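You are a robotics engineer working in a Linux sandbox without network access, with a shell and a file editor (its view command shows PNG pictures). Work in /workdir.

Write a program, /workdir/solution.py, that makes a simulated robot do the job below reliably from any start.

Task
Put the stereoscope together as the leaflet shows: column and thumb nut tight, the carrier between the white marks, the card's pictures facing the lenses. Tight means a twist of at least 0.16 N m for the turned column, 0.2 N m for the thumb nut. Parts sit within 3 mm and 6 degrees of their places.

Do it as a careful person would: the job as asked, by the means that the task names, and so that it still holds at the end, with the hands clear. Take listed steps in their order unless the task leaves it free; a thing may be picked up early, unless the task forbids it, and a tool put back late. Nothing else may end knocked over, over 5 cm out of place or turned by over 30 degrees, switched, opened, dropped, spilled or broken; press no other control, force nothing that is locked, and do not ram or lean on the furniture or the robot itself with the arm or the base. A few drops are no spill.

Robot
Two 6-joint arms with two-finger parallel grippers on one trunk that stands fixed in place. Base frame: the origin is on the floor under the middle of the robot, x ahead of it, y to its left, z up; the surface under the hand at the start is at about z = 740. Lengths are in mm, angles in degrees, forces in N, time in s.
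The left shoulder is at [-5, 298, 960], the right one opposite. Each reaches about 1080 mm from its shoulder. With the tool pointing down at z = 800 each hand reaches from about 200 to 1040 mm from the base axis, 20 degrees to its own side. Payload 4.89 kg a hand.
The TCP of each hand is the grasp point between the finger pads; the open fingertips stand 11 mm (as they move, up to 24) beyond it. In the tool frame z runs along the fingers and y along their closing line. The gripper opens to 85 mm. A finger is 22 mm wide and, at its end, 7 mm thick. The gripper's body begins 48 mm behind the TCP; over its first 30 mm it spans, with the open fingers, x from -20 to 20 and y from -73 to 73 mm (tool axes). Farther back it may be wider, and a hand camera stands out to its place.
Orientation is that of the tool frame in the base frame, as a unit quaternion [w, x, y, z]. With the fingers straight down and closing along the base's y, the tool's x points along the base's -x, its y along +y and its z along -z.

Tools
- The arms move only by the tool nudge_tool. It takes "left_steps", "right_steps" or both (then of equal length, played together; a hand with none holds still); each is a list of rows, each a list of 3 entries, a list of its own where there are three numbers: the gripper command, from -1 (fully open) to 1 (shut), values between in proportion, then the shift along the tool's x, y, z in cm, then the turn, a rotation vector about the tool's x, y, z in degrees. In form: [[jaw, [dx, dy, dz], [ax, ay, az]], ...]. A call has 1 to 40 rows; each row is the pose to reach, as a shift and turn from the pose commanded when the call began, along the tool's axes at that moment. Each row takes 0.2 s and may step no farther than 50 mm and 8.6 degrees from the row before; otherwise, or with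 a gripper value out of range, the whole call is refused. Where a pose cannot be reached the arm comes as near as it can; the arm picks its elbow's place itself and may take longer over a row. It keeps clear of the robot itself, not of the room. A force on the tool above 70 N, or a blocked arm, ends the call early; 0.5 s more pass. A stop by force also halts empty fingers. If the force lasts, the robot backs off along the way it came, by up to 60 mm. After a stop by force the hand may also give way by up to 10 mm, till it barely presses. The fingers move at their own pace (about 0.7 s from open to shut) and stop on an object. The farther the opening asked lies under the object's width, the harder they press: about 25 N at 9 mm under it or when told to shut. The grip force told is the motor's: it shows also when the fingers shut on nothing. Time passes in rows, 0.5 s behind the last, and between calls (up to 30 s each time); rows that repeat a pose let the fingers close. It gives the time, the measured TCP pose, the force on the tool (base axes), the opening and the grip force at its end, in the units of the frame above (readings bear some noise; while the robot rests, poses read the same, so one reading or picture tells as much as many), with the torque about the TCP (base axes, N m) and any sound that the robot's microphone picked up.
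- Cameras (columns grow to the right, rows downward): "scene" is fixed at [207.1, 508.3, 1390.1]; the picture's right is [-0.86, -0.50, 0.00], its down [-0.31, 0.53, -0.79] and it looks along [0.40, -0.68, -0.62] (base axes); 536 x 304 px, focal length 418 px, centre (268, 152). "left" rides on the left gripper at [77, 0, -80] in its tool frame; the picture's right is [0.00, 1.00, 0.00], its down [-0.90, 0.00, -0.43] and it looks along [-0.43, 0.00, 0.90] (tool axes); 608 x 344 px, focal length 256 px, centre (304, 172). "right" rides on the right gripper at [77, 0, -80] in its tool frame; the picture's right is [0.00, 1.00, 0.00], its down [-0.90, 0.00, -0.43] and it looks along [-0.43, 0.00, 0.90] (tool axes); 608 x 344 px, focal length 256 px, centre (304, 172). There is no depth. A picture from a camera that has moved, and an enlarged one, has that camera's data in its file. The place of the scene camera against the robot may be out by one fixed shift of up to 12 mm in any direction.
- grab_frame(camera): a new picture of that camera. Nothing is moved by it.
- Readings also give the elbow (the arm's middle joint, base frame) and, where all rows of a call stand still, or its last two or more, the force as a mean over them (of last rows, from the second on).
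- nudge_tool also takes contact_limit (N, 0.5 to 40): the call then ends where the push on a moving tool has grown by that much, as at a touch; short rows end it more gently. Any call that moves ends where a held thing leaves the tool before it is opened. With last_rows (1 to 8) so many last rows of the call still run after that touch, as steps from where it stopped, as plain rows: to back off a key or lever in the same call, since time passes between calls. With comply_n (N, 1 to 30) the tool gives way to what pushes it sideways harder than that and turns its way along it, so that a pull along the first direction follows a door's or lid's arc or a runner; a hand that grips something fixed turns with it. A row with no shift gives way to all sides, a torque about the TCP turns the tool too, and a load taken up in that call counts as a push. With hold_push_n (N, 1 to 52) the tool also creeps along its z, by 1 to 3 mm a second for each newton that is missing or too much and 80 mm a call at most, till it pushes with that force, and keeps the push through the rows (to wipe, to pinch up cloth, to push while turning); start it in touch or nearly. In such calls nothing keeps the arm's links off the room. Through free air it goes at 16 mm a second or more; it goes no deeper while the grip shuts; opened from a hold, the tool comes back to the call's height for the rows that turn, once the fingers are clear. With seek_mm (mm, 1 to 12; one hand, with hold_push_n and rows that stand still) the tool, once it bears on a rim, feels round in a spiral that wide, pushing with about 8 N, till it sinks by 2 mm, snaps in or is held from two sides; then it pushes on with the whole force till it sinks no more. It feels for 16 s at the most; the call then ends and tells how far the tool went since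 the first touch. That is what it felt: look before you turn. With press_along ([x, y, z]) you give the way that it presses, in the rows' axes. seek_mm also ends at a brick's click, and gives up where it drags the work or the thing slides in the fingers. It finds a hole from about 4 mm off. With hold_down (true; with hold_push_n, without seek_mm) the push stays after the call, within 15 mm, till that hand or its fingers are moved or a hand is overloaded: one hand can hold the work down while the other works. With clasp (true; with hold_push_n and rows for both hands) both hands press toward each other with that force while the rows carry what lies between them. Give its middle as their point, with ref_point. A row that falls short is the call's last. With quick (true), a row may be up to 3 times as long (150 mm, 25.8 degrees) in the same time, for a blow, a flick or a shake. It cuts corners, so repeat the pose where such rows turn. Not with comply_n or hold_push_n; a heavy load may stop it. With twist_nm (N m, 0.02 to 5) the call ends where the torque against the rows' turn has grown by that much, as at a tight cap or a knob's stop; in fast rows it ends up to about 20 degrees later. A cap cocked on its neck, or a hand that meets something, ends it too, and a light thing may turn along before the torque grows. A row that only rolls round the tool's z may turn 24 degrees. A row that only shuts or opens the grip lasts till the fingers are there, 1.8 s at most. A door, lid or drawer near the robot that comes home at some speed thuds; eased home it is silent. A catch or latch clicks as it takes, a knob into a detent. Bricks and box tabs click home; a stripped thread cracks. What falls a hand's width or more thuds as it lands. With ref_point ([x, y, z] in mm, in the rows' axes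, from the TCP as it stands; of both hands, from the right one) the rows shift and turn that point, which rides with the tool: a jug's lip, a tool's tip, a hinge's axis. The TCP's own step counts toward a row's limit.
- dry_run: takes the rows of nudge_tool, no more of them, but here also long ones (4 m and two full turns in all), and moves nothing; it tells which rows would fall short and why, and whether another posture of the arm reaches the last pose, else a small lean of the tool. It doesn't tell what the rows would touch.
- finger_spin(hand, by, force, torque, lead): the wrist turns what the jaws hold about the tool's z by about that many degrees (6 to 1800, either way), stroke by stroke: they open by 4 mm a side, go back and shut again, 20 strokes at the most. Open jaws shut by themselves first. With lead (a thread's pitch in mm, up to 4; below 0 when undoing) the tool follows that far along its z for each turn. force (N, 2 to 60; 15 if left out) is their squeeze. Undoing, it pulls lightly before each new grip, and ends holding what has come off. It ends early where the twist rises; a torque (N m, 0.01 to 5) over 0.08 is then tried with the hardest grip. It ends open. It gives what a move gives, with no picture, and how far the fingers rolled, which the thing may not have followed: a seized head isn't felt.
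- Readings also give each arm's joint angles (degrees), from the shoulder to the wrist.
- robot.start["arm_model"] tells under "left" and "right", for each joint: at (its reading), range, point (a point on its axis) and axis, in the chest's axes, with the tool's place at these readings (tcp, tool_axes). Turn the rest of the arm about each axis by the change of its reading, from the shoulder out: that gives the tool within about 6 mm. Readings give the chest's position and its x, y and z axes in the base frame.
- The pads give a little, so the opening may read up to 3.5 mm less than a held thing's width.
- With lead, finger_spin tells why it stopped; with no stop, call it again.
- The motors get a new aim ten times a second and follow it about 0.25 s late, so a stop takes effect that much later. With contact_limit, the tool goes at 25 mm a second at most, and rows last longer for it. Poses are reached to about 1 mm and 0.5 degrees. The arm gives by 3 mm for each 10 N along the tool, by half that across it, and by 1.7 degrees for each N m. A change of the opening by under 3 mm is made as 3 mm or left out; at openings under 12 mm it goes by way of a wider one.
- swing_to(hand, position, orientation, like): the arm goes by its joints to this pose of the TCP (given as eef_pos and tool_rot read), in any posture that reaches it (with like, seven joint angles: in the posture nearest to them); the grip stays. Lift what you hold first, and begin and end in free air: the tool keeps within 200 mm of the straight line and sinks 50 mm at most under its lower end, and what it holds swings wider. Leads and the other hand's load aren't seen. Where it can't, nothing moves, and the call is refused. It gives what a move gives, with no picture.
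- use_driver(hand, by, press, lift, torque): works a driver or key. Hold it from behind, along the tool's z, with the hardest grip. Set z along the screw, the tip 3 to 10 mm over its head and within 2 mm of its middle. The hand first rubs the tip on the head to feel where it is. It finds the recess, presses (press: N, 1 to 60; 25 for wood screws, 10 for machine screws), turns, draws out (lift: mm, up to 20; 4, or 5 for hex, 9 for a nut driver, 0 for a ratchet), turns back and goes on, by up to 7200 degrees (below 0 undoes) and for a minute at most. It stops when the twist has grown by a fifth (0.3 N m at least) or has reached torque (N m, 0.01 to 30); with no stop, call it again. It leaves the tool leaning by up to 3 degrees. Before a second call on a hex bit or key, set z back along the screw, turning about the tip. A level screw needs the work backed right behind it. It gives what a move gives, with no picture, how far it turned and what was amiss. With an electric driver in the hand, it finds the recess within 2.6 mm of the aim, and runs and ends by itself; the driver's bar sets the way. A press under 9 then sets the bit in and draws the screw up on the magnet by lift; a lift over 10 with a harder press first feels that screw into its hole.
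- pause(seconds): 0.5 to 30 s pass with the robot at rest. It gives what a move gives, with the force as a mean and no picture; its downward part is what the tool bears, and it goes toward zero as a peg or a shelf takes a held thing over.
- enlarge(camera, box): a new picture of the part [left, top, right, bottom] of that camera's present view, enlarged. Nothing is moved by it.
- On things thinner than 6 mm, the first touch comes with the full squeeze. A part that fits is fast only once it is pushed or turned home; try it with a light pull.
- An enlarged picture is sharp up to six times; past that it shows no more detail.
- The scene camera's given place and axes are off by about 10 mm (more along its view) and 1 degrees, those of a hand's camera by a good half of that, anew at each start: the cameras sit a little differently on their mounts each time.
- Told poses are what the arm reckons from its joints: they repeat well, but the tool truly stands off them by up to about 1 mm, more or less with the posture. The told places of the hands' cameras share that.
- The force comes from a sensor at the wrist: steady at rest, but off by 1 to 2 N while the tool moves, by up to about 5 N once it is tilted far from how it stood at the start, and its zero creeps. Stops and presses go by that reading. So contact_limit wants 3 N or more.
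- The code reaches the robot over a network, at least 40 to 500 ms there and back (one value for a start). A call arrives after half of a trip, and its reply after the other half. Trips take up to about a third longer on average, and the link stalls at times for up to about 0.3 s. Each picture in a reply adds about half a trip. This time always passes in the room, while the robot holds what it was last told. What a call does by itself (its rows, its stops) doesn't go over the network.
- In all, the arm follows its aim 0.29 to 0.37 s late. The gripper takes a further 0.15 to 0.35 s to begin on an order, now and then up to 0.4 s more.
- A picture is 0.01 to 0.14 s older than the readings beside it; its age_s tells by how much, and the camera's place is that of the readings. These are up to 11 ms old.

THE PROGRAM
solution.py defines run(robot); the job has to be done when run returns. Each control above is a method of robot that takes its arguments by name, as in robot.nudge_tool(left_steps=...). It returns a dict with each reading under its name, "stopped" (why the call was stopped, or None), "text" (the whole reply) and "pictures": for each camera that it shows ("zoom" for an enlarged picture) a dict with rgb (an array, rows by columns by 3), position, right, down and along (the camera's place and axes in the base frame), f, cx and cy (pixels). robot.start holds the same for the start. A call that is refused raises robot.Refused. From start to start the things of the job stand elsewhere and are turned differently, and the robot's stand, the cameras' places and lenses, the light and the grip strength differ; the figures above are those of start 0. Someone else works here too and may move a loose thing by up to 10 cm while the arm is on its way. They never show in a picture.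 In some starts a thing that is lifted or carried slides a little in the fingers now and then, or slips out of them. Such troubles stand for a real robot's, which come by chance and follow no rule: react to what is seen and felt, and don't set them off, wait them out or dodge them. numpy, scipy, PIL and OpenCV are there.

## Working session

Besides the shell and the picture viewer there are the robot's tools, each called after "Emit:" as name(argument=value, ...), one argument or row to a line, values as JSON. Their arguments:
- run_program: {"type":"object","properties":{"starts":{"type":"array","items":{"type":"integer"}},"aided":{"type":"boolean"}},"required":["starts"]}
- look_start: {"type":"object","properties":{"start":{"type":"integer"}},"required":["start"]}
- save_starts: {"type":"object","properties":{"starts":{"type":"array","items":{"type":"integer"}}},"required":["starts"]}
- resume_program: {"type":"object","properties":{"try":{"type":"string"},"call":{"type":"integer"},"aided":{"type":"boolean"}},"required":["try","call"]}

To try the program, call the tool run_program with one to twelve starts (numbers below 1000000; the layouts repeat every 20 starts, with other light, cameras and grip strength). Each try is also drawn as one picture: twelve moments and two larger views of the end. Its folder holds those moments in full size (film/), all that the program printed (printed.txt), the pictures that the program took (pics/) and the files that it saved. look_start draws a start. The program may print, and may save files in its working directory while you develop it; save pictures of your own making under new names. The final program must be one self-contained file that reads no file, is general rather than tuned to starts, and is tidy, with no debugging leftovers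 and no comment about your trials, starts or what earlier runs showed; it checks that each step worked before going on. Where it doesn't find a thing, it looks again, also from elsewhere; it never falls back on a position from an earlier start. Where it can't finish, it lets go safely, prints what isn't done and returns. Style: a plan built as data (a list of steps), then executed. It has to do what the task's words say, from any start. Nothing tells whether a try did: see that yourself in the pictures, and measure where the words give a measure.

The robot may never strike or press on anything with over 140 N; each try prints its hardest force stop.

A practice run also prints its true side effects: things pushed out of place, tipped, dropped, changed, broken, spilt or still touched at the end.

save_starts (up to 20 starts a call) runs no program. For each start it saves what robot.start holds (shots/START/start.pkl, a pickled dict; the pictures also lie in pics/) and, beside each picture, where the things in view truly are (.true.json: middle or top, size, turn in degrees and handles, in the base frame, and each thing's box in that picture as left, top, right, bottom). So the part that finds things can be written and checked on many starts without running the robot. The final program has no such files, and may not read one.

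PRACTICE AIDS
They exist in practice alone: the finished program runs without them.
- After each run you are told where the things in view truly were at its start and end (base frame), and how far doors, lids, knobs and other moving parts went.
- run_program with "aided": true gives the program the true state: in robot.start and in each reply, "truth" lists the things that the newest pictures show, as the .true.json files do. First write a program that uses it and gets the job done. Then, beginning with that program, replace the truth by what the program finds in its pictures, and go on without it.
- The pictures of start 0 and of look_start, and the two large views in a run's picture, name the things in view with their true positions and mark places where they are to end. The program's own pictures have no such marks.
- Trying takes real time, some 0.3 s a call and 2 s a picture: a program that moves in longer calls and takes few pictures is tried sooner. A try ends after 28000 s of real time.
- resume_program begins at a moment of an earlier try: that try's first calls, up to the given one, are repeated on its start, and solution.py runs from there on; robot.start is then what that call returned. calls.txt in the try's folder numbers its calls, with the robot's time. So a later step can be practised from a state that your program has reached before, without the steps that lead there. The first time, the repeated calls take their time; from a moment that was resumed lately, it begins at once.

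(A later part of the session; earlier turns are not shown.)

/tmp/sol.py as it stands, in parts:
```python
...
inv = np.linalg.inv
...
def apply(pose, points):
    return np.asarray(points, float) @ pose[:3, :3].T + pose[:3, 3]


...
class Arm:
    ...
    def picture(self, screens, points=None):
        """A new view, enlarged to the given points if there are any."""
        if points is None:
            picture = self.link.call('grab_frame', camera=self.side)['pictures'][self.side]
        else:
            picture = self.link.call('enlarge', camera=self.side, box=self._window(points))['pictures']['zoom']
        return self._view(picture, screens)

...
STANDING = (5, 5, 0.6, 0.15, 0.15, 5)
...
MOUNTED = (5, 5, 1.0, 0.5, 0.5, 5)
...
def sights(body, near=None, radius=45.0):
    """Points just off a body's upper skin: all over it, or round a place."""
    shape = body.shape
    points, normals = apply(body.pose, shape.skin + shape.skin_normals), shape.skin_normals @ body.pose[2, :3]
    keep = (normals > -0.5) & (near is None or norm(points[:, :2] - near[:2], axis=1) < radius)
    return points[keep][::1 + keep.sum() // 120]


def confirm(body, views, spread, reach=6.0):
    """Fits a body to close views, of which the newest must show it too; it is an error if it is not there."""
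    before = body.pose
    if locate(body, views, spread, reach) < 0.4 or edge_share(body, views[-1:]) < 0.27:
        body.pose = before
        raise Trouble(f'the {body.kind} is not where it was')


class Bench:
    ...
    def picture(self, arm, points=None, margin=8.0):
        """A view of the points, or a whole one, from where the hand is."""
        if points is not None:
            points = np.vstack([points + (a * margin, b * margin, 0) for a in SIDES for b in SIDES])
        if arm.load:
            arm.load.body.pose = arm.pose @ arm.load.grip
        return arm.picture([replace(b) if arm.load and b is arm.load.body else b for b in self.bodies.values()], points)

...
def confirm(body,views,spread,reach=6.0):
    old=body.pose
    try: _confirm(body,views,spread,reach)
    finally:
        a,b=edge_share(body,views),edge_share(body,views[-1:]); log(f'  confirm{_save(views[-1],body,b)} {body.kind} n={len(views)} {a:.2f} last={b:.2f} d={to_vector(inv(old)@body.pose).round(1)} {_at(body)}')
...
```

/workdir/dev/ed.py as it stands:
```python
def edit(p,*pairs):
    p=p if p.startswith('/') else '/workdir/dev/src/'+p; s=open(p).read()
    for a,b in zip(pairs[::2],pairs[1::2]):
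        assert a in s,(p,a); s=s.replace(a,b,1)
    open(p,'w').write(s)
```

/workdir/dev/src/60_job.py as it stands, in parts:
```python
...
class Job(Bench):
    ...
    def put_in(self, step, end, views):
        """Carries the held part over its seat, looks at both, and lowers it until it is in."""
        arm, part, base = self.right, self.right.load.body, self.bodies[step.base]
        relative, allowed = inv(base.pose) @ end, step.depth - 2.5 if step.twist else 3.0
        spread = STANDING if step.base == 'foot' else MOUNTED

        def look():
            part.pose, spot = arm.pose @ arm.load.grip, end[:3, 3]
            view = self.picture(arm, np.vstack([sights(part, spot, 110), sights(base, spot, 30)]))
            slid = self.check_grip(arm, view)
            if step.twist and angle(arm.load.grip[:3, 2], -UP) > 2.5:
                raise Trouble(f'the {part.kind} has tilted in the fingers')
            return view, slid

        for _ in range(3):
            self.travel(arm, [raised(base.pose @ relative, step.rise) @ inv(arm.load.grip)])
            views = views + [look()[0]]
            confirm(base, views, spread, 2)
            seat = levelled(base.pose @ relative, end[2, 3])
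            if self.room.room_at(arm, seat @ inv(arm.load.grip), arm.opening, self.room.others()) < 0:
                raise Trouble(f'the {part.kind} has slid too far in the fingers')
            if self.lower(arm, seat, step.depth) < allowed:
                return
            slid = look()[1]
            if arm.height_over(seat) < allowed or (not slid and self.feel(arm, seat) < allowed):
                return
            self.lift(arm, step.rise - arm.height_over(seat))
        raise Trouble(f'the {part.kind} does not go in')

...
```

```bash
cd /workdir; cat dev/harness.py dev/mk.py dev/ed.py dev/fake.py
```

```text
# ---- development harness ----
import pickle, time, os
from PIL import Image
np.set_printoptions(precision=2,suppress=True,linewidth=170)
_print=print; LOGF=open('log.txt','w')
def log(*a): _print(*a,file=LOGF,flush=True)
def print(*a): _print(*a); log('####',*a)
def overlay(view,bodies,label=''):
    im=(255*(view.rgb/255.)**0.7).astype(np.uint8)
    for b in bodies:
        t=Trace(view,b,1.0)
        if not t.count: continue
        m,tr=t.match(np.zeros(t.count),max(.5,1/t.scale))
        for p,w in zip(t.pixels,tr/t.weight):
            cv2.circle(im,tuple(int(round(v*16)) for v in p),12,(0,255,0) if w>.4 else (255,0,255),-1,cv2.LINE_AA,4)
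    im=im[::-1,::-1].copy(); cv2.putText(im,label,(3,14),0,0.5,(255,255,0),1)
    return im
COUNT=[0,0]; QUIET=[0]
def _save(view,body,share):
    COUNT[0]+=1; Image.fromarray(overlay(view,[body],f'{COUNT[0]} c{COUNT[1]} {body.kind} {share:.2f}')).save(f'fit{COUNT[0]:03d}.jpg',quality=88); return f'#{COUNT[0]}'
def _at(b): return f'at={b.pose[:3,3].round(1)} yaw={heading(b.pose[:3,0]):.1f} tilt={angle(b.pose[:3,2],UP):.1f}'
_confirm=confirm
def confirm(body,views,spread,reach=6.0):
    old=body.pose
    try: _confirm(body,views,spread,reach)
    finally:
        a,b=edge_share(body,views),edge_share(body,views[-1:]); log(f'  confirm{_save(views[-1],body,b)} {body.kind} n={len(views)} {a:.2f} last={b:.2f} d={to_vector(inv(old)@body.pose).round(1)} {_at(body)}')
_examine=examine
def examine(body,views,spread,reach=5.0):
    f=_examine(body,views,spread,reach)
    log(f'  examine{_save(views[-1].without(body),f.body,f.edges) if len(views)<6 else ""} {body.kind} n={len(views)} e={f.edges:.2f} c={f.colours:.2f} d={to_vector(inv(body.pose)@f.body.pose).round(1)} {_at(f.body)}'); return f
_cg=Bench.check_grip
def _check_grip(self,arm,view):
    old=arm.load.seen
    try: return _cg(self,arm,view)
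    finally:
        v=view.from_tool(); v.screens=v.screens[-1:]; b=replace(arm.load.body,pose=arm.load.seen); sh=edge_share(b,[v])
        log(f'  grip{_save(v,b,sh)} {b.kind} share={sh:.2f}/{arm.load.share:.2f} change={to_vector(inv(old)@arm.load.seen).round(1)} seen-grip={to_vector(inv(arm.load.grip)@arm.load.seen).round(1)}')
Bench.check_grip=_check_grip
def _wrap(cls,name,show):
    f=getattr(cls,name); static=isinstance(cls.__dict__[name],staticmethod)
    def g(*a,**k):
        t=time.process_time(); r=f(*a,**k); log(f'  {name}:',show(r,*a),f'cpu={time.process_time()-t:.1f}' if time.process_time()-t>2 else ''); return r
    setattr(cls,name,staticmethod(g) if static else g)
_wrap(Bench,'lower',lambda r,arm,seat,d:f'{r:.1f} {to_vector(inv(seat)@arm.pose@arm.load.grip).round(1)}')
_wrap(Bench,'feel',lambda r,arm,seat:f'{r:.1f} {to_vector(inv(seat)@arm.pose@arm.load.grip).round(1)}')
_wrap(Bench,'take',lambda r,s,p,g,*a:f'{g.arm.side} {g.hold.point} reach {g.hold.reach} lean {angle(g.tool[:3,2],-UP):.0f} cost {g.cost:.2f} opening {g.arm.opening} share {g.arm.load.share:.2f}')
_wrap(Bench,'calibrate',lambda r,s,a:f'{a.side} {to_vector(a.mount.pose)} {[round(edge_share(g.body,g.views),2) for g in a.pads]}')
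_wrap(Job,'survey',lambda r,s:f'wall {s.room.wall} mount {to_vector(s.right.mount.pose)}')
_wrap(Job,'choose_bearing',lambda r,s:r)
_wrap(Job,'follow_rail',lambda r,s,v:_at(s.bodies['rail']))
_wrap(Job,'misfit',lambda r,s,st:f'{st.part} {r[0]:.1f} {r[1]:.1f}')
_wrap(Room,'rolls',lambda r,*a:r)
_call=Link.call
def _logged(self,control,**k):
    r=_call(self,control,**k); COUNT[1]+=1
    if control not in('enlarge','grab_frame'):
        side='left' if 'left_steps' in k or k.get('hand')=='left' else 'right'
        opt={a:b for a,b in k.items() if not a.endswith('_steps') and a not in('ref_point','press_along')}
        extra=[l for l in r['text'].split('\n') if any(w in l.lower() for w in('sound','thud','click','crack','heard'))]
        log(f"    call{COUNT[1]} t={r['time_s']} {side[0]} {'' if control=='nudge_tool' else control} {opt} pos={r[side+'_eef_pos']} F={r[side+'_wrist_force']} T={r[side+'_ft_torque'][2]} o={r[side+'_opening']} {r['stopped'] or ''} {extra or ''}")
    return r
Link.call=_logged
_picture=Arm.picture
def _lpic(self,*a,**k):
    v=_picture(self,*a,**k); TCPS[COUNT[1]]=(self.side,v.tool,self.opening,v.mount.pose,v.mount.table); pickle.dump(TCPS,open('tcps.pkl','wb')); return v
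TCPS={}; Arm.picture=_lpic
def snapshot(b,label):
    st=dict(start=dict(arm_model=b.link.robot.start['arm_model']),bodies={k:(v.kind,v.pose) for k,v in b.bodies.items()},wall=b.room.wall,back=b.room.back,fences=[f.pose for f in b.room.fences],count=list(COUNT),done=[s.part for s in b.done],bearing=b.bearing,
        arms={a.side:dict(mount=a.mount.pose,table=a.mount.table,aim=a.aim,pads=bool(a.pads),load=a.load and dict(name=[k for k,v in b.bodies.items() if v is a.load.body][0],hold=HOLDS[a.load.body.kind].index(a.load.hold),rest=(a.load.origin,a.load.grip,a.load.seen,a.load.share))) for a in b.room.arms})
    pickle.dump(st,open(f'state_{COUNT[1]:03d}_{label.replace(" ","")}.pkl','wb'))
_perform=Job.perform
def _lperform(self,step):
    log('=====',step.part,'t',self.link.readings['time_s'],'call',COUNT[1]); snapshot(self,step.part)
    try: _perform(self,step)
    except Trouble: snapshot(self,'trouble'); raise
Job.perform=_lperform
_inspect=Job.inspect
def _linspect(self):
    log('===== inspect t',self.link.readings['time_s'],'call',COUNT[1]); snapshot(self,'inspect'); _inspect(self)
Job.inspect=_linspect
def restore(robot,blob):
    st=pickle.loads(blob); pic=dict(rgb=np.full((344,608,3),100,np.uint8),right=[0,1,0],down=[.9026,0,.4306],along=[.4306,0,-.9026],f=255.5,cx=304,cy=172)
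    robot.start=dict(st['start'],**{k:v for k,v in robot.start.items() if k!='pictures'},pictures=dict(left=pic,right=pic))
    b=Job(robot); COUNT[:]=st['count']; b.room.wall,b.room.back,b.room.fences=st['wall'],st['back'],[Body(NEIGHBOURS,p) for p in st['fences']]
    b.bodies.update({k:Body(SHAPES[kind],pose,kind) for k,(kind,pose) in st['bodies'].items()}); b.done=[STEPS[k] for k in st['done']]; b.bearing=st['bearing']
    for a in b.room.arms:
        s=st['arms'][a.side]; a.mount.pose,a.mount.table,a.aim=s['mount'],s['table'],s['aim']
        if s['pads']: a.pads=[Guess(Body(SHAPES['nut'],np.eye(4)),[],FREE)]
        if s['load']: p=b.bodies[s['load']['name']]; a.load=Load(p,HOLDS[p.kind][s['load']['hold']],*s['load']['rest'])
    return b
# mk.py [-o out] [experiment.py ...] [state.pkl]  -> solution.py ; mk.py final
import sys,glob,pickle
a=sys.argv[1:]; out='/workdir/solution.py'
if a[:1]==['-o']: out=a[1]; a=a[2:]
s=''.join(open(f).read() for f in sorted(glob.glob('/workdir/dev/src/[0-9]*.py')))
if a!=['final']:
    s+=open('/workdir/dev/harness.py').read()
    for f in a: s+=open(f).read() if f.endswith('.py') else f'\nBLOB={open(f,"rb").read()!r}\n'
open(out,'w').write(s); compile(s,'s','exec')
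def edit(p,*pairs):
    p=p if p.startswith('/') else '/workdir/dev/src/'+p; s=open(p).read()
    for a,b in zip(pairs[::2],pairs[1::2]):
        assert a in s,(p,a); s=s.replace(a,b,1)
    open(p,'w').write(s)
"""Kinematic stand-in for the robot (development only). usage: fake.py layout [options]"""
import sys,os,pickle,json,runpy,time,glob
import numpy as np, cv2
from scipy.spatial.transform import Rotation
G={}; exec(compile(''.join(open(f).read() for f in sorted(glob.glob('/workdir/dev/src/[12]*.py'))),'fakesrc','exec'),G); globals().update({k:v for k,v in G.items() if not k.startswith('__')})
NAMES={'leaflet':'leaflet','iron foot':'foot','slide rail':'rail','eye hood':'hood','lens board':'board','framed lens':'lens','dividing fin':'fin','card carrier':'carrier','stereo card':'card','turned column':'column','thumb nut':'nut','slotted holder':'holder'}
BACK={v:k for k,v in NAMES.items()}
COL=dict(wood=(72,50,38),brass=(100,78,33),iron=(52,48,48),steel=(190,190,190),tin=(175,170,165),felt=(105,60,58),print=(120,102,78),pasteboard=(55,55,55),beech=(125,100,70),paper=(180,172,165),pad=(28,28,28))
def layout(s):
    T={}
    for f in glob.glob(f'/workdir/shots/{s%20}/pics/000_*.true.json'):
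        for t in json.load(open(f))['things']: T[(t['name'],tuple(t['centre']))]=t
    f=f'/workdir/dev/truth{s%20}.json'
    if os.path.exists(f):
        for t in json.load(open(f)): T[(t['name'],tuple(t['centre']))]=t
    out=[]
    for t in T.values():
        if t['name'] in NAMES:
            k=NAMES[t['name']]; sh=SHAPES[k]; P=shift(*t['centre'])@turn(z=t['yaw']+(90 if k in('holder','leaflet') else 0))
            if t['tilt']>45: P=P@turn(y=t['tilt'])
            P=P@shift(*-sh.middle); low=apply(P,sh.corners)[:,2].min()
            out.append(Body(sh,shift(z=(746 if k in('lens','card') else 740)-low)@P,k))
    ks=[b.kind for b in out]
    if 'holder' not in ks: out.append(Body(SHAPES['holder'],out[ks.index('card')].pose@shift(-35,0,-6),'holder'))
    if 'leaflet' not in ks:
        r=out[ks.index('rail')].pose[:3,3]; out.append(Body(SHAPES['leaflet'],shift(max(r[0]+45,870),-230,740),'leaflet'))
    return out
class Fake:
    class Refused(Exception): pass
    def __init__(s,n,events=()):
        s.rng=np.random.default_rng(n); s.bodies=layout(n); st=pickle.load(open(f'/workdir/shots/{n%20}/start.pkl','rb'))
        s.wall={4:-625,6:-625,12:-625,5:-675,17:-675}.get(n%20,-575); s.t=0; s.calls=0; s.pics=0; s.events=list(events); s.fixed={}; s.turned={}; s.warn=set()
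        s.start=st; link=Link(s); s.arms={k:Arm(link,k) for k in('left','right')}
        s.pose={k:a.pose for k,a in s.arms.items()}; s.open=dict(left=85.,right=85.); s.held=dict(left=None,right=None); s.grip={}; s.tz=0
        s.mount={k:from_vector(s.rng.normal(size=6)*[3,3,3,.3,.3,.3]) for k in s.pose}
        pics={k:s.render(k) for k in s.pose}; s.start=dict(st,**s.reply()); s.start['pictures']=dict(st['pictures'],**pics)
    def reply(s,stopped=None,**k):
        s.calls+=1; s.t+=0.5; r=dict(stopped=stopped,text=str(stopped or ''),time_s=round(s.t,1),pictures={})
        for a,p in s.pose.items():
            x,y,z,w=Rotation.from_matrix(p[:3,:3]).as_quat()
            r.update({a+'_eef_pos':p[:3,3].round(1).tolist(),a+'_tool_rot':np.round([w,x,y,z],3).tolist(),a+'_opening':round(s.open[a],1),a+'_wrist_force':[0,0,0],a+'_ft_torque':[0,0,s.tz]})
        r['truth']=[dict(name=BACK[b.kind],centre=b.middle.round().tolist(),tilt=round(angle(b.pose[:3,2],UP)),yaw=round(heading(b.pose[:3,1])-90-(90 if b.kind in('holder','leaflet') else 0))) for b in s.bodies]
        r.update(k); return r
    def render(s,side,box=None):
        p0=s.start['pictures'][side]; f,c=p0['f'],np.array([304.,172.])
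        if box: z=608/(box[2]-box[0]); f,c=f*z,(c-box[:2])*z
        told=s.pose[side]@CAMERA; cam=told@s.mount[side]; back=inv(cam); S=2
        im=np.zeros((344*S,608*S,3),np.uint8); im[:]=(112,114,116)
        def draw(pts,col):
            L=apply(back,pts)
            if (L[:,2]<5).any():
                out=[]
                for a,b in zip(L,np.roll(L,-1,0)):
                    if a[2]>=5: out.append(a)
                    if (a[2]>=5)!=(b[2]>=5): out.append(a+(b-a)*(5-a[2])/(b[2]-a[2]))
                if len(out)<3: return
                L=np.array(out)
            px=np.clip((c+f*L[:,:2]/L[:,2:])*S-.5,-1e5,1e5); cv2.fillConvexPoly(im,np.rint(px*16).astype(np.int32),tuple(map(float,col)),8,4)
        draw(np.array([(0,s.wall,740),(1400,s.wall,740),(1400,s.wall,1800),(0,s.wall,1800)]),(78,92,75))
        items=[]; h=s.open[side]/2; tip=fingertip(2*h)
        fingers=Body(type('S',(),dict(pieces=[p for p in pad_pieces(h,tip)])),s.pose[side])
        for b in s.bodies+[fingers]:
            eye=apply(inv(b.pose),cam[:3,3])
            for p in b.shape.pieces:
                top=apply(b.pose,p.points)[:,2]
                items.append(((round(top.min()/2)+(999 if b is s.held[side] else 0),-norm(p.middle-eye)) if b is not fingers else (top.min()/2+(0 if s.held[side] is not None else 99),0),b,p,eye))
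        for _,b,p,eye in sorted(items,key=lambda i:i[0]):
            for t,n in zip(p.triangles,p.normals):
                if n@(eye-t[0])>0:
                    col=np.array(COL[p.material],float)
                    draw(apply(b.pose,t),np.clip(col*(0.8+0.38*(b.pose[:3,:3]@n)@unit(np.array([-.4,.3,.8]))),0,255))
            if b.kind=='rail' and p is b.shape.pieces[0] and eye[2]>12:
                for x in(80,120): draw(apply(b.pose,[(x-1,-15,12),(x+1,-15,12),(x+1,15,12),(x-1,15,12)]),(230,230,230))
                draw(apply(b.pose,circle(4.5,12)),(20,15,10))
        im=cv2.resize(im,(608,344),interpolation=cv2.INTER_AREA).astype(float)+s.rng.normal(0,2,(344,608,3)); s.pics+=1
        return dict(rgb=np.clip(im,0,255).astype(np.uint8),position=told[:3,3].tolist(),right=told[:3,0].tolist(),down=told[:3,1].tolist(),along=told[:3,2].tolist(),f=f,cx=c[0],cy=c[1])
    def grab_frame(s,camera): return s.reply(pictures={camera:s.render(camera)})
    def enlarge(s,camera,box):
        assert 0<=box[0]<box[2]<=608 and 0<=box[1]<box[3]<=344,box
        return s.reply(pictures={'zoom':s.render(camera,box)})
    def pause(s,seconds): s.t+=seconds; return s.reply()
    def seats(s,part):
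        for st in PLAN:
            if st.part.split()[0]==part.kind:
                for b in s.bodies:
                    if b.kind==st.base: yield st,b,b.pose@shift(*st.seat)
    def floor(s,part,pose,slack=1.0):
        """how far the part is above what stops it"""
        for st,b,seat in s.seats(part):
            d=norm((pose-seat)[:2,3]); h=pose[2,3]-seat[2,3]
            if d<12 and -20<h<st.depth+30 and pose[2,2]>.98:
                if d>slack and h>st.depth-1.6: return h-st.depth,None
                return h-(max(0,3.6-s.turned.get(part.kind,0)/288) if st.twist else 0),(st,b,seat)
        return apply(pose,part.shape.corners)[:,2].min()-740,None
    def say(s,m):
        if m not in s.warn: s.warn.add(m); print('FAKE:',m,'call',s.calls)
    def nudge_tool(s,left_steps=None,right_steps=None,contact_limit=None,quick=False,hold_push_n=None,seek_mm=None,twist_nm=None,ref_point=(0,0,0),press_along=None,**k):
        side='left' if left_steps else 'right'; rows=left_steps or right_steps; json.dumps(rows); assert not k,k
        if not 1<=len(rows)<=40: raise s.Refused('rows')
        o=s.pose[side]; ref=shift(*ref_point); poses=[o@ref@from_vector(np.r_[np.array(r[1])*10,r[2]])@inv(ref) for r in rows]
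        for a,b,r in zip([o]+poses,poses,rows):
            v=to_vector(inv(a)@b); m=3 if quick else 1
            if norm(v[:3])>50*m or norm(v[3:])>(max(24,8.6*m) if norm(v[3:5])<.01 else 8.6*m) or abs(r[0])>1: raise s.Refused(f'step {v}')
        stopped=None; s.t+=0.5; drop=0
        for p,r in zip(poses,rows):
            s.t+=0.2; part=s.held[side]; p=shift(z=-drop)@p; was=s.pose[side]
            if abs(s.arms[side].roll(p))>175: s.say('roll limit'); break
            if part is not None:
                h,on=s.floor(part,p@s.grip[side],4 if seek_mm else 3 if hold_push_n else 1)
                if on and (h<on[0].depth-2 or seek_mm):
                    d=(on[2]-p@s.grip[side])[:2,3]; p=shift(*d)@p
                if hold_push_n and on and on[0].twist:
                    dz=to_vector(inv(was)@p)[5]; s.turned[part.kind]=s.turned.get(part.kind,0)+dz; s.tz=round(.03+max(0,s.turned[part.kind]-1037)*.013,2)
                    if twist_nm and s.tz>twist_nm: stopped='the torque grew by the amount asked'
                if h<0 or hold_push_n:
                    p=shift(z=-h)@p; drop+=h
                    if contact_limit: stopped='the force on the tool changed by as much as was asked'
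                    elif h<-2 and not hold_push_n: s.say(f'{part.kind} pressed by {h:.1f}')
                part.pose=p@s.grip[side]
                for b in s.bodies:
                    if b is not part and not(on or any(b is q for _,q,_ in s.seats(part))) and b.kind!='holder' and norm(b.middle-part.middle)<b.shape.radius+part.shape.radius:
                        if b.shape.distance(apply(inv(b.pose)@part.pose,part.shape.skin[::7])).min()<-.7: s.say(f'{part.kind} hits {b.kind}')
            s.pose[side]=p; want=42.5*(1-r[0])
            if abs(want-s.open[side])>1: s.fingers(side,want)
            balls=placed(p,hand_balls(round(s.open[side]))); L=s.arms[side].links(p)
            if L is None: s.say('beyond the joints')
            else: balls=np.vstack([balls,L])
            if (balls[:,2]-balls[:,3]).min()<739.5: s.say('hand hits table')
            if (balls[:,1]-balls[:,3]).min()<s.wall: s.say('arm hits wall')
            for b in s.bodies:
                if b is not s.held[side] and b.clearance(balls)<-1.2:
                    s.say(f'hand hits {b.kind}')
                    if contact_limit: stopped='the force on the tool changed by as much as was asked'
            for e in list(s.events):
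                m=e(s,side)
                if m: s.events.remove(e); stopped=m if isinstance(m,str) else stopped
            if stopped: break
        if seek_mm: stopped='it sank and bears again'; s.t+=3
        if not stopped and s.held[side] is None: s.pose[side]=s.pose[side]@from_vector(s.rng.normal(size=6)*[.25,.25,.2,.03,.03,.03])
        return s.reply(stopped)
    def fingers(s,side,want):
        p=s.pose[side]; part=s.held[side]
        if part is not None:
            if want>s.open[side]:
                s.held[side]=None; s.open[side]=want; s.tz=0; s.t+=1; h,on=s.floor(part,part.pose,3)
                if h>6: s.say(f'{part.kind} let go {h:.0f} above its rest')
                part.pose=shift(z=-h)@part.pose
                if on: part.pose=shift(*on[2][:2,3],part.pose[2,3])@turn(z=heading(part.pose[:3,0])); s.fixed[id(part)]=on[0].part
            return
        s.t+=1
        if want<s.open[side]:
            tip=fingertip(min(s.open[side],want+20))
            for b in s.bodies:
                q=apply(inv(p)@b.pose,np.vstack([b.shape.skin,b.shape.at])); q=q[(abs(q[:,0])<11)&(q[:,2]<tip)&(q[:,2]>tip-37)&(abs(q[:,1])<s.open[side]/2+.5)]
                if len(q)>3 and np.ptp(q[:,1])>want:
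                    b.pose=p@shift(y=-(q[:,1].max()+q[:,1].min())/2)@inv(p)@b.pose
                    s.held[side],s.grip[side],s.open[side]=b,inv(p)@b.pose,max(.5,np.ptp(q[:,1])-1); s.fixed.pop(id(b),0); return
        s.open[side]=want
def pad_pieces(h,tip):
    for sd in SIDES:
        yield Piece([(a*x,sd*y,z) for a in SIDES for y in (h+.1,h+6.9) for x,z in [(10.85,tip-37),(10.85,tip-3),(9.95,tip-.9),(7.85,tip)]],'pad')
if __name__=='__main__':
    os.makedirs(f'/tmp/fake{sys.argv[1]}',exist_ok=True); os.chdir(f'/tmp/fake{sys.argv[1]}')
    ev=[]
    if len(sys.argv)>3:
        exec(open('/workdir/dev/events.py').read()); ev=[eval(a) for a in sys.argv[3:]]
    r=Fake(int(sys.argv[1]),ev); t=time.time()
    try: runpy.run_path(sys.argv[2])['run'](r)
    finally: print('FAKE END',sys.argv[1],'placed',len(r.fixed),'sim',round(r.t),'calls',r.calls,'pics',r.pics,'cpu',round(time.time()-t),sorted(r.warn))
```

```bash
cd /workdir; grep -v "^    call" /tmp/fake1/log.txt | sed -n 1,90p | cut -c1-200
```

```text
  calibrate: right [-1.6   1.65  1.11  0.04  0.01  0.16] [0.88, 0.9] cpu=7.6
  examine foot n=8 e=0.77 c=0.82 d=[-1.   0.7  0.3 -0.  -0.  -0.1] at=[ 572.2 -172.1  740.3] yaw=-15.1 tilt=0.0
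  examine holder n=8 e=0.59 c=0.72 d=[ 1.  -0.6  0.4 -0.1 -0.   1.8] at=[ 762.8 -449.8  740.4] yaw=-11.1 tilt=0.1
  examine leaflet n=8 e=0.88 c=0.96 d=[-0.9 -0.4  0.3 -0.1  0.   0.9] at=[ 952.7 -242.   740.3] yaw=-1.1 tilt=0.1
  examine rail n=8 e=0.83 c=0.89 d=[-1.1 -0.2  0.6  0.  -0.  -0. ] at=[ 911.8 -194.9  740.6] yaw=-90.0 tilt=0.0
  examine hood n=8 e=0.85 c=0.89 d=[ -0.4   1.3   0.4  -0.1  -0.  178.2] at=[574.1 178.8 740.4] yaw=109.0 tilt=0.1
  examine nut n=8 e=0.76 c=0.90 d=[ 0.2  0.1  0.2 -0.  -0.  -0.1] at=[ 534.2 -302.   740.2] yaw=-15.1 tilt=0.0
  examine column n=8 e=0.80 c=0.90 d=[-0.5 -1.1 -0.   0.  -0.1 -0.2] at=[ 632.3 -306.   740. ] yaw=-15.2 tilt=0.1
  examine carrier n=8 e=0.75 c=0.91 d=[-1.1  0.4  0.2  0.  -0.  -0.7] at=[827.1  79.8 740.2] yaw=-27.0 tilt=0.0
  examine board n=8 e=0.70 c=0.91 d=[-0.5  0.7 -0.1 -0.  -0.1 -1. ] at=[798.2 -88.1 739.9] yaw=-51.0 tilt=0.1
  examine fin n=8 e=0.78 c=0.91 d=[-0.3  1.7 -0.1  0.1  0.   4.1] at=[ 748.3 -218.1  739.9] yaw=86.6 tilt=0.1
  examine card n=8 e=0.80 c=0.98 d=[ 0.4 -0.4  0.5 -0.3 -0.3 -0.2] at=[ 797.5 -457.1  746.9] yaw=-11.3 tilt=0.5
  examine lens n=8 e=0.68 c=0.95 d=[-0.6  0.4  0.4  0.2  0.6 -1.3] at=[ 736.7 -398.5  746.7] yaw=-12.4 tilt=0.5
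  examine lens n=8 e=0.68 c=0.95 d=[-0.9  0.3  0.2  0.3  0.3 -1.3] at=[ 719.1 -486.8  746.6] yaw=-12.4 tilt=0.3
  survey: wall -575.0 mount [-1.63  1.68  1.05  0.07  0.01  0.15] cpu=21.2
===== column t 39.1 call 23
  confirm#1 foot n=3 0.79 last=0.77 d=[-0.  -0.   0.1  0.  -0.  -1.2] at=[ 572.  -172.   740.1] yaw=-16.6 tilt=0.0
  examine#2 column n=1 e=0.85 c=0.87 d=[-0.   0.   0.  -0.   0.  -0.9] at=[ 632.1 -305.9  740. ] yaw=-16.2 tilt=0.0
  confirm#3 column n=2 0.80 last=0.75 d=[-0.  -0.1  0.  -0.   0.  -0.3] at=[ 632. -306.  740.] yaw=-16.5 tilt=0.0
  confirm#4 column n=3 0.82 last=0.84 d=[-0.   0.   0.  -0.   0.  -0.1] at=[ 632. -306.  740.] yaw=-16.6 tilt=0.0
  take: right (0, 0, 75) reach 18 lean 0 cost 0.01 opening 29.0 share 0.81 
  rolls: (-160, 160) 
  grip#5 column share=0.86/0.81 change=[-0. -0.  0. -0.  0.  0.] seen-grip=[-0.1 -0.1  0.3 -0.1 -0.1 -0. ]
  confirm#6 foot n=4 0.84 last=0.85 d=[ 0.   0.  -0.   0.   0.  -0.2] at=[ 572.  -172.   740.1] yaw=-18.5 tilt=0.0
  lower: 3.6 [-0.1  0.   3.6 -0.   0.1 -0. ] 
  confirm#7 column n=1 0.74 last=0.74 d=[ 0.2 -0.1  0.3  0.   0.  -0.7] at=[ 571.9 -172.   766.3] yaw=171.2 tilt=0.0
  misfit: column 0.4 0.0 
  choose_bearing: 320.0 cpu=32.5
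===== rail t 135.4 call 62
  confirm#8 column n=2 0.78 last=0.80 d=[ 0.1  0.1  0.1  0.   0.  -1.9] at=[ 572.  -171.9  766.1] yaw=-10.7 tilt=0.0
  examine#9 rail n=1 e=0.90 c=0.86 d=[ 0.2  0.4 -0.2  0.  -0.   0. ] at=[ 912.  -195.1  740.6] yaw=-90.0 tilt=0.1
  confirm#10 rail n=2 0.90 last=0.88 d=[-0.1 -0.  -0.1  0.   0.  -0. ] at=[ 912.  -195.   740.5] yaw=-90.0 tilt=0.1
  confirm#11 rail n=3 0.91 last=0.90 d=[-0.  0.  0.  0.  0. -0.] at=[ 912.  -195.   740.5] yaw=-90.0 tilt=0.1
  take: right (12, 0, 8) reach 5.5 lean 0 cost 0.52 opening 31.0 share 0.89 
  grip#12 rail share=0.88/0.89 change=[ 0.  0.  0.  0.  0. -0.] seen-grip=[-0.1 -0.   0.1 -0.   0.1  0. ]
  confirm#13 column n=3 0.78 last=0.00 d=[ 0.  0.  0.  0. -0.  0.] at=[ 572.  -171.9  766.1] yaw=-10.7 tilt=0.0
#### rail: the column is not where it was
  grip#14 rail share=0.89/0.89 change=[ 0.  0.  0.  0.  0. -0.] seen-grip=[-0.1 -0.   0.1 -0.   0.1  0. ]
  lower: 0.0 [ 0.1  0.1  0.  -0.1  0.  -0. ] 
  examine foot n=8 e=0.86 c=0.81 d=[ 0.  -0.  -0.  -0.  -0.  -0.1] at=[ 572.  -172.   740.1] yaw=-18.5 tilt=0.0
  examine holder n=8 e=0.60 c=0.72 d=[ 0.  -0.   0.  -0.1 -0.  -0. ] at=[ 762.7 -449.8  740.4] yaw=-11.1 tilt=0.3
  examine leaflet n=8 e=0.87 c=0.96 d=[-0.   0.  -0.1 -0.   0.  -0. ] at=[ 952.6 -242.   740.2] yaw=-1.1 tilt=0.1
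  examine rail n=8 e=0.83 c=0.88 d=[-0.1 -0.3  0.2  0.   0.  -0.1] at=[ 911.8 -195.   740.7] yaw=-90.1 tilt=0.0
  examine hood n=8 e=0.86 c=0.89 d=[-0.1 -0.1 -0.  -0.   0.  -0.1] at=[574.  178.8 740.3] yaw=108.9 tilt=0.1
  examine nut n=8 e=0.76 c=0.90 d=[-0. -0.  0. -0. -0. -0.] at=[ 534.  -302.   740.3] yaw=-15.3 tilt=0.0
  examine carrier n=8 e=0.76 c=0.91 d=[ 0.  -0.  -0.1  0.  -0.  -0. ] at=[827.   79.9 740.1] yaw=-27.0 tilt=0.0
  examine board n=8 e=0.70 c=0.92 d=[ 0.   0.  -0.1 -0.  -0.   0.1] at=[798.1 -88.1 739.8] yaw=-51.0 tilt=0.1
  examine fin n=8 e=0.78 c=0.90 d=[-0.1  0.  -0.   0.1  0.   0. ] at=[ 748.1 -218.1  739.7] yaw=86.8 tilt=0.3
  examine card n=8 e=0.80 c=0.98 d=[-0.1 -0.2  0.  -0.1  0.1 -0.1] at=[ 797.4 -457.3  746.9] yaw=-11.4 tilt=0.6
  examine lens n=8 e=0.67 c=0.95 d=[ 0.1 -0.1  0.   0.  -0.1  0.2] at=[ 736.6 -398.5  746.7] yaw=-12.3 tilt=0.4
  examine lens n=8 e=0.68 c=0.95 d=[-0.1 -0.1  0.1 -0.1 -0.   0.1] at=[ 718.8 -486.8  746.8] yaw=-12.3 tilt=0.3
  survey: wall -575.0 mount [-1.6   1.7   1.1   0.07 -0.    0.16] cpu=8.0
  choose_bearing: 320.0 cpu=24.0
===== rail t 221.2 call 106
  confirm#15 column n=2 0.74 last=0.76 d=[ 0.  -0.1 -0.   0.   0.  -0.5] at=[ 572. -172.  766.] yaw=-11.1 tilt=0.0
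  examine#16 rail n=1 e=0.91 c=0.86 d=[ 0.1  0.4  0.  -0.  -0.   0. ] at=[ 912.2 -195.1  740.7] yaw=-90.0 tilt=0.0
  confirm#17 rail n=2 0.90 last=0.88 d=[-0. -0.  0.  0.  0.  0.] at=[ 912.1 -195.1  740.7] yaw=-90.0 tilt=0.0
  confirm#18 rail n=3 0.91 last=0.90 d=[-0. -0. -0.  0.  0.  0.] at=[ 912.1 -195.1  740.7] yaw=-90.0 tilt=0.0
  take: right (12, 0, 8) reach 5.5 lean 0 cost 0.51 opening 31.0 share 0.89 
  grip#19 rail share=0.88/0.89 change=[ 0.  0.  0.  0.  0. -0.] seen-grip=[-0.1 -0.  -0.1  0.   0.1  0.1]
  confirm#20 column n=3 0.76 last=0.00 d=[ 0. -0.  0.  0.  0.  0.] at=[ 572. -172.  766.] yaw=-11.1 tilt=0.0
#### rail: the column is not where it was
  grip#21 rail share=0.89/0.89 change=[ 0.  0.  0.  0.  0. -0.] seen-grip=[-0.1 -0.  -0.1  0.   0.1  0.1]
  lower: 0.0 [ 0.1  0.   0.  -0.   0.  -0. ] 
  examine foot n=8 e=0.86 c=0.81 d=[ 0.  0. -0. -0. -0. -0.] at=[ 572.1 -172.   740.1] yaw=-18.5 tilt=0.0
  examine holder n=8 e=0.60 c=0.72 d=[ 0.  -0.  -0.  -0.1 -0.  -0. ] at=[ 762.7 -449.8  740.4] yaw=-11.1 tilt=0.3
  examine leaflet n=8 e=0.88 c=0.96 d=[ 0.  0. -0. -0.  0. -0.] at=[ 952.7 -241.9  740.2] yaw=-1.2 tilt=0.2
  examine rail n=8 e=0.83 c=0.88 d=[-0.1 -0.3  0.2  0.  -0.  -0. ] at=[ 911.8 -195.1  740.8] yaw=-90.0 tilt=0.0
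  examine hood n=8 e=0.86 c=0.89 d=[ 0.  0. -0. -0.  0.  0.] at=[574.  178.8 740.3] yaw=108.9 tilt=0.2
  examine nut n=8 e=0.77 c=0.90 d=[-0.   0.1  0.  -0.  -0.   0. ] at=[ 534.  -301.9  740.3] yaw=-15.3 tilt=0.0
  examine carrier n=8 e=0.76 c=0.90 d=[ 0.  -0.1  0.1  0.  -0.   0. ] at=[827.   79.9 740.2] yaw=-27.0 tilt=0.0
  examine board n=8 e=0.70 c=0.92 d=[ 0.  0. -0. -0. -0. -0.] at=[798.1 -88.2 739.7] yaw=-51.0 tilt=0.1
  examine fin n=8 e=0.78 c=0.90 d=[ 0.  -0.   0.   0.1  0.  -0.1] at=[ 748.1 -218.1  739.8] yaw=86.7 tilt=0.3
  examine card n=8 e=0.80 c=0.98 d=[ 0.3 -0.1 -0.  -0.  -0.2  0. ] at=[ 797.7 -457.5  746.9] yaw=-11.4 tilt=0.8
  examine lens n=8 e=0.67 c=0.95 d=[-0.1 -0.1  0.1 -0.   0.1 -0.1] at=[ 736.5 -398.6  746.8] yaw=-12.5 tilt=0.5
  examine lens n=8 e=0.67 c=0.94 d=[ 0.2 -0.1 -0.   0.  -0.1 -0.2] at=[ 719.  -486.9  746.8] yaw=-12.5 tilt=0.2
  survey: wall -575.0 mount [-1.6   1.7   1.1   0.07 -0.    0.16] cpu=7.4
  choose_bearing: 320.0 cpu=25.5
===== rail t 301.2 call 147
  confirm#22 column n=2 0.74 last=0.78 d=[-0.   0.  -0.1  0.   0.  -0.5] at=[ 572.  -172.   765.9] yaw=-11.6 tilt=0.0
  examine#23 rail n=1 e=0.90 c=0.85 d=[ 0.3  0.4  0.1 -0.  -0.   0. ] at=[ 912.1 -195.4  740.9] yaw=-90.0 tilt=0.0
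  confirm#24 rail n=2 0.89 last=0.87 d=[-0.2 -0.1 -0.   0.   0.   0. ] at=[ 912.1 -195.2  740.9] yaw=-90.0 tilt=0.0
  confirm#25 rail n=3 0.90 last=0.90 d=[-0.   0.  -0.1  0.  -0.  -0. ] at=[ 912.1 -195.2  740.8] yaw=-90.0 tilt=0.0
  take: right (12, 0, 8) reach 5.5 lean 0 cost 0.49 opening 31.0 share 0.89 
  grip#26 rail share=0.87/0.89 change=[ 0. -0.  0.  0.  0. -0.] seen-grip=[-0.   0.  -0.2 -0.   0.1 -0.1]
  confirm#27 column n=3 0.78 last=0.00 d=[ 0.  0.  0.  0.  0. -0.] at=[ 572.  -172.   765.9] yaw=-11.6 tilt=0.0
#### rail: the column is not where it was
  grip#28 rail share=0.89/0.89 change=[ 0. -0.  0.  0.  0. -0.] seen-grip=[-0.   0.  -0.2 -0.   0.1 -0.1]
  lower: -0.1 [ 0.1  0.1 -0.1  0.  -0.  -0. ] 
  examine foot n=8 e=0.86 c=0.81 d=[ 0.  -0.  -0.  -0.  -0.  -0.3] at=[ 572.1 -172.1  740. ] yaw=-18.8 tilt=0.0
```

View /tmp/fake1/fit013.jpg

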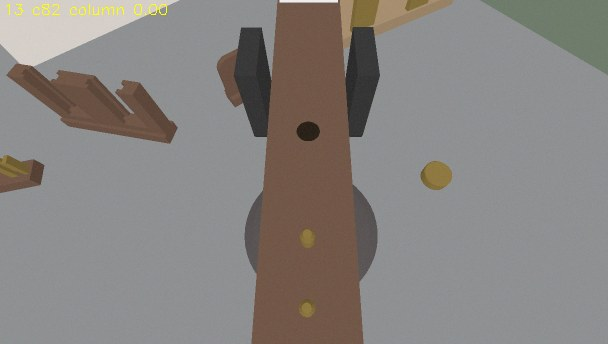

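```bash
cd /workdir; cat > /tmp/e.py <<'EOF'
exec(open('/workdir/dev/ed.py').read())
edit('60_job.py',
"""        spread = STANDING if step.base == 'foot' else MOUNTED

        def look():
            part.pose, spot = arm.pose @ arm.load.grip, end[:3, 3]
            view = self.picture(arm, np.vstack([sights(part, spot, 110), sights(base, spot, 30)]))
""","""        witness = self.bodies['foot'] if step.base == 'column' else base
        spread, around = (STANDING, 60) if witness.kind == 'foot' else (MOUNTED, 30)

        def look():
            part.pose, spot = arm.pose @ arm.load.grip, end[:3, 3]
            view = self.picture(arm, np.vstack([sights(part, spot, 110), sights(witness, spot, around)]))
""",
"confirm(base, views, spread, 2)","confirm(witness, views, spread, 2)")
EOF
python3 /tmp/e.py; python3 dev/mk.py -o /tmp/sol.py; (OMP_NUM_THREADS=1 timeout 560 python3 dev/fake.py 0 /tmp/sol.py > /tmp/f0.txt 2>&1 &) ; OMP_NUM_THREADS=1 timeout 560 python3 dev/fake.py 1 /tmp/sol.py > /tmp/f1.txt 2>&1; sleep 5; tail -n 20 /tmp/f0.txt /tmp/f1.txt
```

```text
==> /tmp/f0.txt <==

==> /tmp/f1.txt <==
FAKE: hand hits nut call 110
nut: the nut has come off its thread
nut: the fingers did not close on the nut
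nut: the fingers did not close on the nut
nut: the fingers did not close on the nut
nut: the fingers did not close on the nut
Not done: nut, hood, board, lens 1, lens 2, fin, carrier, card
FAKE END 1 placed 3 sim 475 calls 240 pics 88 cpu 129 ['hand hits nut']
```

```bash
cd /workdir; awk '/===== nut/{c++} c==1' /tmp/fake1/log.txt | head -60 | cut -c1-220; cat /tmp/f0.txt
```

```text
===== nut t 184.8 call 87
    call88 t=187.0 r  {'quick': True} pos=[572.2, -158.6, 933.9] F=[0, 0, 0] T=0 o=46.0  
    call90 t=190.7 r  {'quick': True} pos=[529.0, -197.2, 922.6] F=[0, 0, 0] T=0 o=46.0  
  confirm#15 column n=2 0.79 last=0.82 d=[-0.  -0.1 -0.1  0.   0.   0.3] at=[ 572.  -172.   765.9] yaw=-10.7 tilt=0.0
    call92 t=193.8 r  {'quick': True} pos=[534.2, -315.5, 857.1] F=[0, 0, 0] T=0 o=46.0  
  examine#16 nut n=1 e=0.82 c=0.86 d=[ 0.  -0.2  0.   0.   0.  -0.4] at=[ 534.  -302.1  740.3] yaw=-15.6 tilt=0.0
    call94 t=197.3 r  {'quick': True} pos=[533.9, -302.4, 837.2] F=[0, 0, 0] T=0 o=46.0  
    call95 t=199.5 r  {} pos=[534.2, -302.6, 837.0] F=[0, 0, 0] T=0 o=40.0  
  confirm#17 nut n=2 0.80 last=0.75 d=[-0.1  0.1 -0.2  0.   0.  -0.8] at=[ 534. -302.  740.] yaw=-16.4 tilt=0.0
    call97 t=204.0 r  {'contact_limit': 5} pos=[534.3, -302.4, 766.7] F=[0, 0, 0] T=0 o=40.0  
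    call98 t=205.8 r  {} pos=[534.0, -302.2, 767.1] F=[0, 0, 0] T=0 o=40.0  
  confirm#18 nut n=3 0.80 last=0.76 d=[-0.  -0.  -0.   0.  -0.  -0.9] at=[ 534. -302.  740.] yaw=-17.3 tilt=0.0
    call100 t=208.5 r  {} pos=[534.0, -302.2, 767.1] F=[0, 0, 0] T=0 o=25.6  
  take: right (0, 0, 9) reach 5.5 lean 0 cost 0.18 opening 25.6 share 0.71 
  rolls: (-160, 160) 
    call102 t=211.0 r  {} pos=[534.0, -302.3, 796.9] F=[0, 0, 0] T=0 o=25.6  
    call103 t=217.2 r  {'quick': False} pos=[566.1, -192.9, 929.0] F=[0, 0, 0] T=0 o=25.6  
    call104 t=219.4 r  {'quick': False} pos=[572.1, -172.1, 929.0] F=[0, 0, 0] T=0 o=25.6  
  grip#19 nut share=0.76/0.71 change=[0. 0. 0. 0. 0. 0.] seen-grip=[-0.1  0.   0.1  0.  -0.1 -0. ]
  confirm#20 foot n=3 0.92 last=0.90 d=[ 0.1  0.  -0.1 -0.   0.   0. ] at=[ 572. -172.  740.] yaw=-18.5 tilt=0.0
    call106 t=221.9 r  {'contact_limit': 8} pos=[572.0, -172.1, 913.5] F=[0, 0, 0] T=0 o=25.6  
    call107 t=224.5 r  {'contact_limit': 3.5} pos=[571.9, -172.0, 902.7] F=[0, 0, 0] T=0 o=25.6 the force on the tool changed by as much as was asked 
  lower: 3.6 [ 0.1 -0.   3.6 -0.  -0.  -0. ] 
    call108 t=228.1 r  {'hold_push_n': 6, 'twist_nm': 0.14} pos=[571.9, -172.0, 901.7] F=[0, 0, 0] T=0.03 o=25.6  
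    call109 t=233.1 r  {} pos=[572.6, -171.8, 904.2] F=[0, 0, 0] T=0 o=35.5  
    call110 t=235.5 r  {} pos=[572.0, -172.0, 901.9] F=[0, 0, 0] T=0 o=6.5  
#### nut: the nut has come off its thread
    call111 t=237.7 r  {} pos=[571.9, -172.1, 901.5] F=[0, 0, 0] T=0 o=18.5  
    call112 t=239.9 r  {} pos=[571.7, -171.9, 971.6] F=[0, 0, 0] T=0 o=18.5  
    call113 t=242.1 r  {} pos=[571.7, -171.6, 971.5] F=[0, 0, 0] T=0 o=0.0  
    call114 t=245.5 r  {'quick': True} pos=[459.0, -151.4, 1089.6] F=[0, 0, 0] T=0 o=0.0  
    call115 t=247.1 r  {'quick': True} pos=[449.8, -149.6, 1099.9] F=[0, 0, 0] T=0 o=0.0  
    call117 t=250.0 r  {'quick': True} pos=[449.8, -349.6, 1100.2] F=[0, 0, 0] T=0 o=0.0  
    call119 t=253.1 r  {'quick': True} pos=[699.8, -320.0, 1100.4] F=[0, 0, 0] T=0 o=0.0  
    call121 t=255.6 r  {'quick': True} pos=[790.3, -279.6, 1100.2] F=[0, 0, 0] T=0 o=0.0  
    call123 t=258.7 r  {'quick': True} pos=[720.3, -249.8, 1099.7] F=[0, 0, 0] T=0 o=0.0  
    call125 t=262.8 r  {'quick': True} pos=[720.1, -19.9, 1099.8] F=[0, 0, 0] T=0 o=0.0  
    call127 t=267.1 r  {'quick': True} pos=[619.8, 150.1, 1099.6] F=[0, 0, 0] T=0 o=0.0  
    call129 t=270.2 r  {'quick': True} pos=[449.5, 60.0, 1099.7] F=[0, 0, 0] T=0 o=0.0  
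  examine foot n=8 e=0.85 c=0.81 d=[ 0.1 -0.  -0.1  0.  -0.  -0.1] at=[ 572.1 -172.   740. ] yaw=-18.6 tilt=0.0
  follow_rail: at=[ 572.  -172.   860.1] yaw=-40.0 tilt=0.3 cpu=5.9
  examine holder n=8 e=0.59 c=0.71 d=[ 0.  -0.1  0.1 -0.1 -0.  -0. ] at=[ 762.6 -449.8  740.4] yaw=-11.1 tilt=0.3
  examine leaflet n=8 e=0.87 c=0.96 d=[-0.   0.  -0.1 -0.   0.  -0. ] at=[ 952.6 -242.   740.3] yaw=-1.1 tilt=0.1
  examine hood n=8 e=0.86 c=0.89 d=[-0.  -0.1 -0.  -0.   0.  -0.1] at=[574.  178.8 740.3] yaw=108.9 tilt=0.1
  examine carrier n=8 e=0.76 c=0.91 d=[ 0.1 -0.  -0.1  0.  -0.  -0. ] at=[827.   79.9 740.1] yaw=-27.0 tilt=0.1
  examine board n=8 e=0.71 c=0.91 d=[ 0.1  0.   0.  -0.  -0.   0. ] at=[798.1 -88.1 739.9] yaw=-51.0 tilt=0.1
  examine fin n=8 e=0.77 c=0.91 d=[-0.1  0.   0.   0.1  0.  -0. ] at=[ 748.1 -218.1  739.8] yaw=86.8 tilt=0.3
  examine card n=8 e=0.80 c=0.98 d=[ 0.1 -0.3  0.1 -0.1 -0.1 -0.1] at=[ 797.6 -457.5  747. ] yaw=-11.4 tilt=0.8
  examine lens n=8 e=0.67 c=0.95 d=[-0.1 -0.   0.1  0.1  0.   0.1] at=[ 736.4 -398.4  746.8] yaw=-12.4 tilt=0.6
  examine lens n=8 e=0.68 c=0.94 d=[-0.  -0.1  0.2 -0.1 -0.1 -0.1] at=[ 718.8 -486.8  746.8] yaw=-12.5 tilt=0.2
  survey: wall -575.0 mount [-1.6   1.7   1.1   0.07 -0.    0.16] cpu=15.4
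FAKE: hand hits nut call 144
nut: the nut has come off its thread
nut: the fingers did not close on the nut
nut: the fingers did not close on the nut
nut: the fingers did not close on the nut
nut: the fingers did not close on the nut
Not done: nut, hood, board, lens 1, lens 2, fin, carrier, card
FAKE END 0 placed 3 sim 545 calls 275 pics 100 cpu 136 ['hand hits nut']
```

```bash
cd /workdir; cat > /tmp/e.py <<'EOF'
exec(open('/workdir/dev/ed.py').read())
edit('/workdir/dev/fake.py',
"""            for b in s.bodies:
                q=apply(inv(p)@b.pose,np.vstack([b.shape.skin,b.shape.at])); q=q[(abs(q[:,0])<11)&(q[:,2]<tip)&(q[:,2]>tip-37)&(abs(q[:,1])<s.open[side]/2+.5)]
""","""            def inside(b):
                q=apply(inv(p)@b.pose,np.vstack([b.shape.skin,b.shape.at])); return q[(abs(q[:,0])<11)&(q[:,2]<tip)&(q[:,2]>tip-37)&(abs(q[:,1])<s.open[side]/2+.5)]
            for b,q in sorted(((b,inside(b)) for b in s.bodies),key=lambda r:-np.ptp(r[1][:,1]) if len(r[1])>3 else 0):
""")
EOF
python3 /tmp/e.py; (OMP_NUM_THREADS=1 timeout 560 python3 dev/fake.py 0 /tmp/sol.py > /tmp/f0.txt 2>&1 &) ; OMP_NUM_THREADS=1 timeout 560 python3 dev/fake.py 1 /tmp/sol.py > /tmp/f1.txt 2>&1; sleep 15; tail -n 20 /tmp/f0.txt /tmp/f1.txt
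```

```text
==> /tmp/f0.txt <==
hood: there is no free way for the right arm
hood: there is no free way for the right arm
hood: there is no free way for the right arm
hood: there is no free way for the right arm
hood: there is no free way for the right arm
Not done: hood, board, lens 1, lens 2, fin, carrier, card
FAKE END 0 placed 3 sim 683 calls 341 pics 118 cpu 117 []

==> /tmp/f1.txt <==
fin: the fin does not show in the fingers as it should
fin: the fin does not show in the fingers as it should
fin: the fin does not show in the fingers as it should
fin: the fin does not show in the fingers as it should
fin: the fin does not show in the fingers as it should
Not done: fin, carrier, card
FAKE END 1 placed 7 sim 859 calls 413 pics 144 cpu 120 []
```

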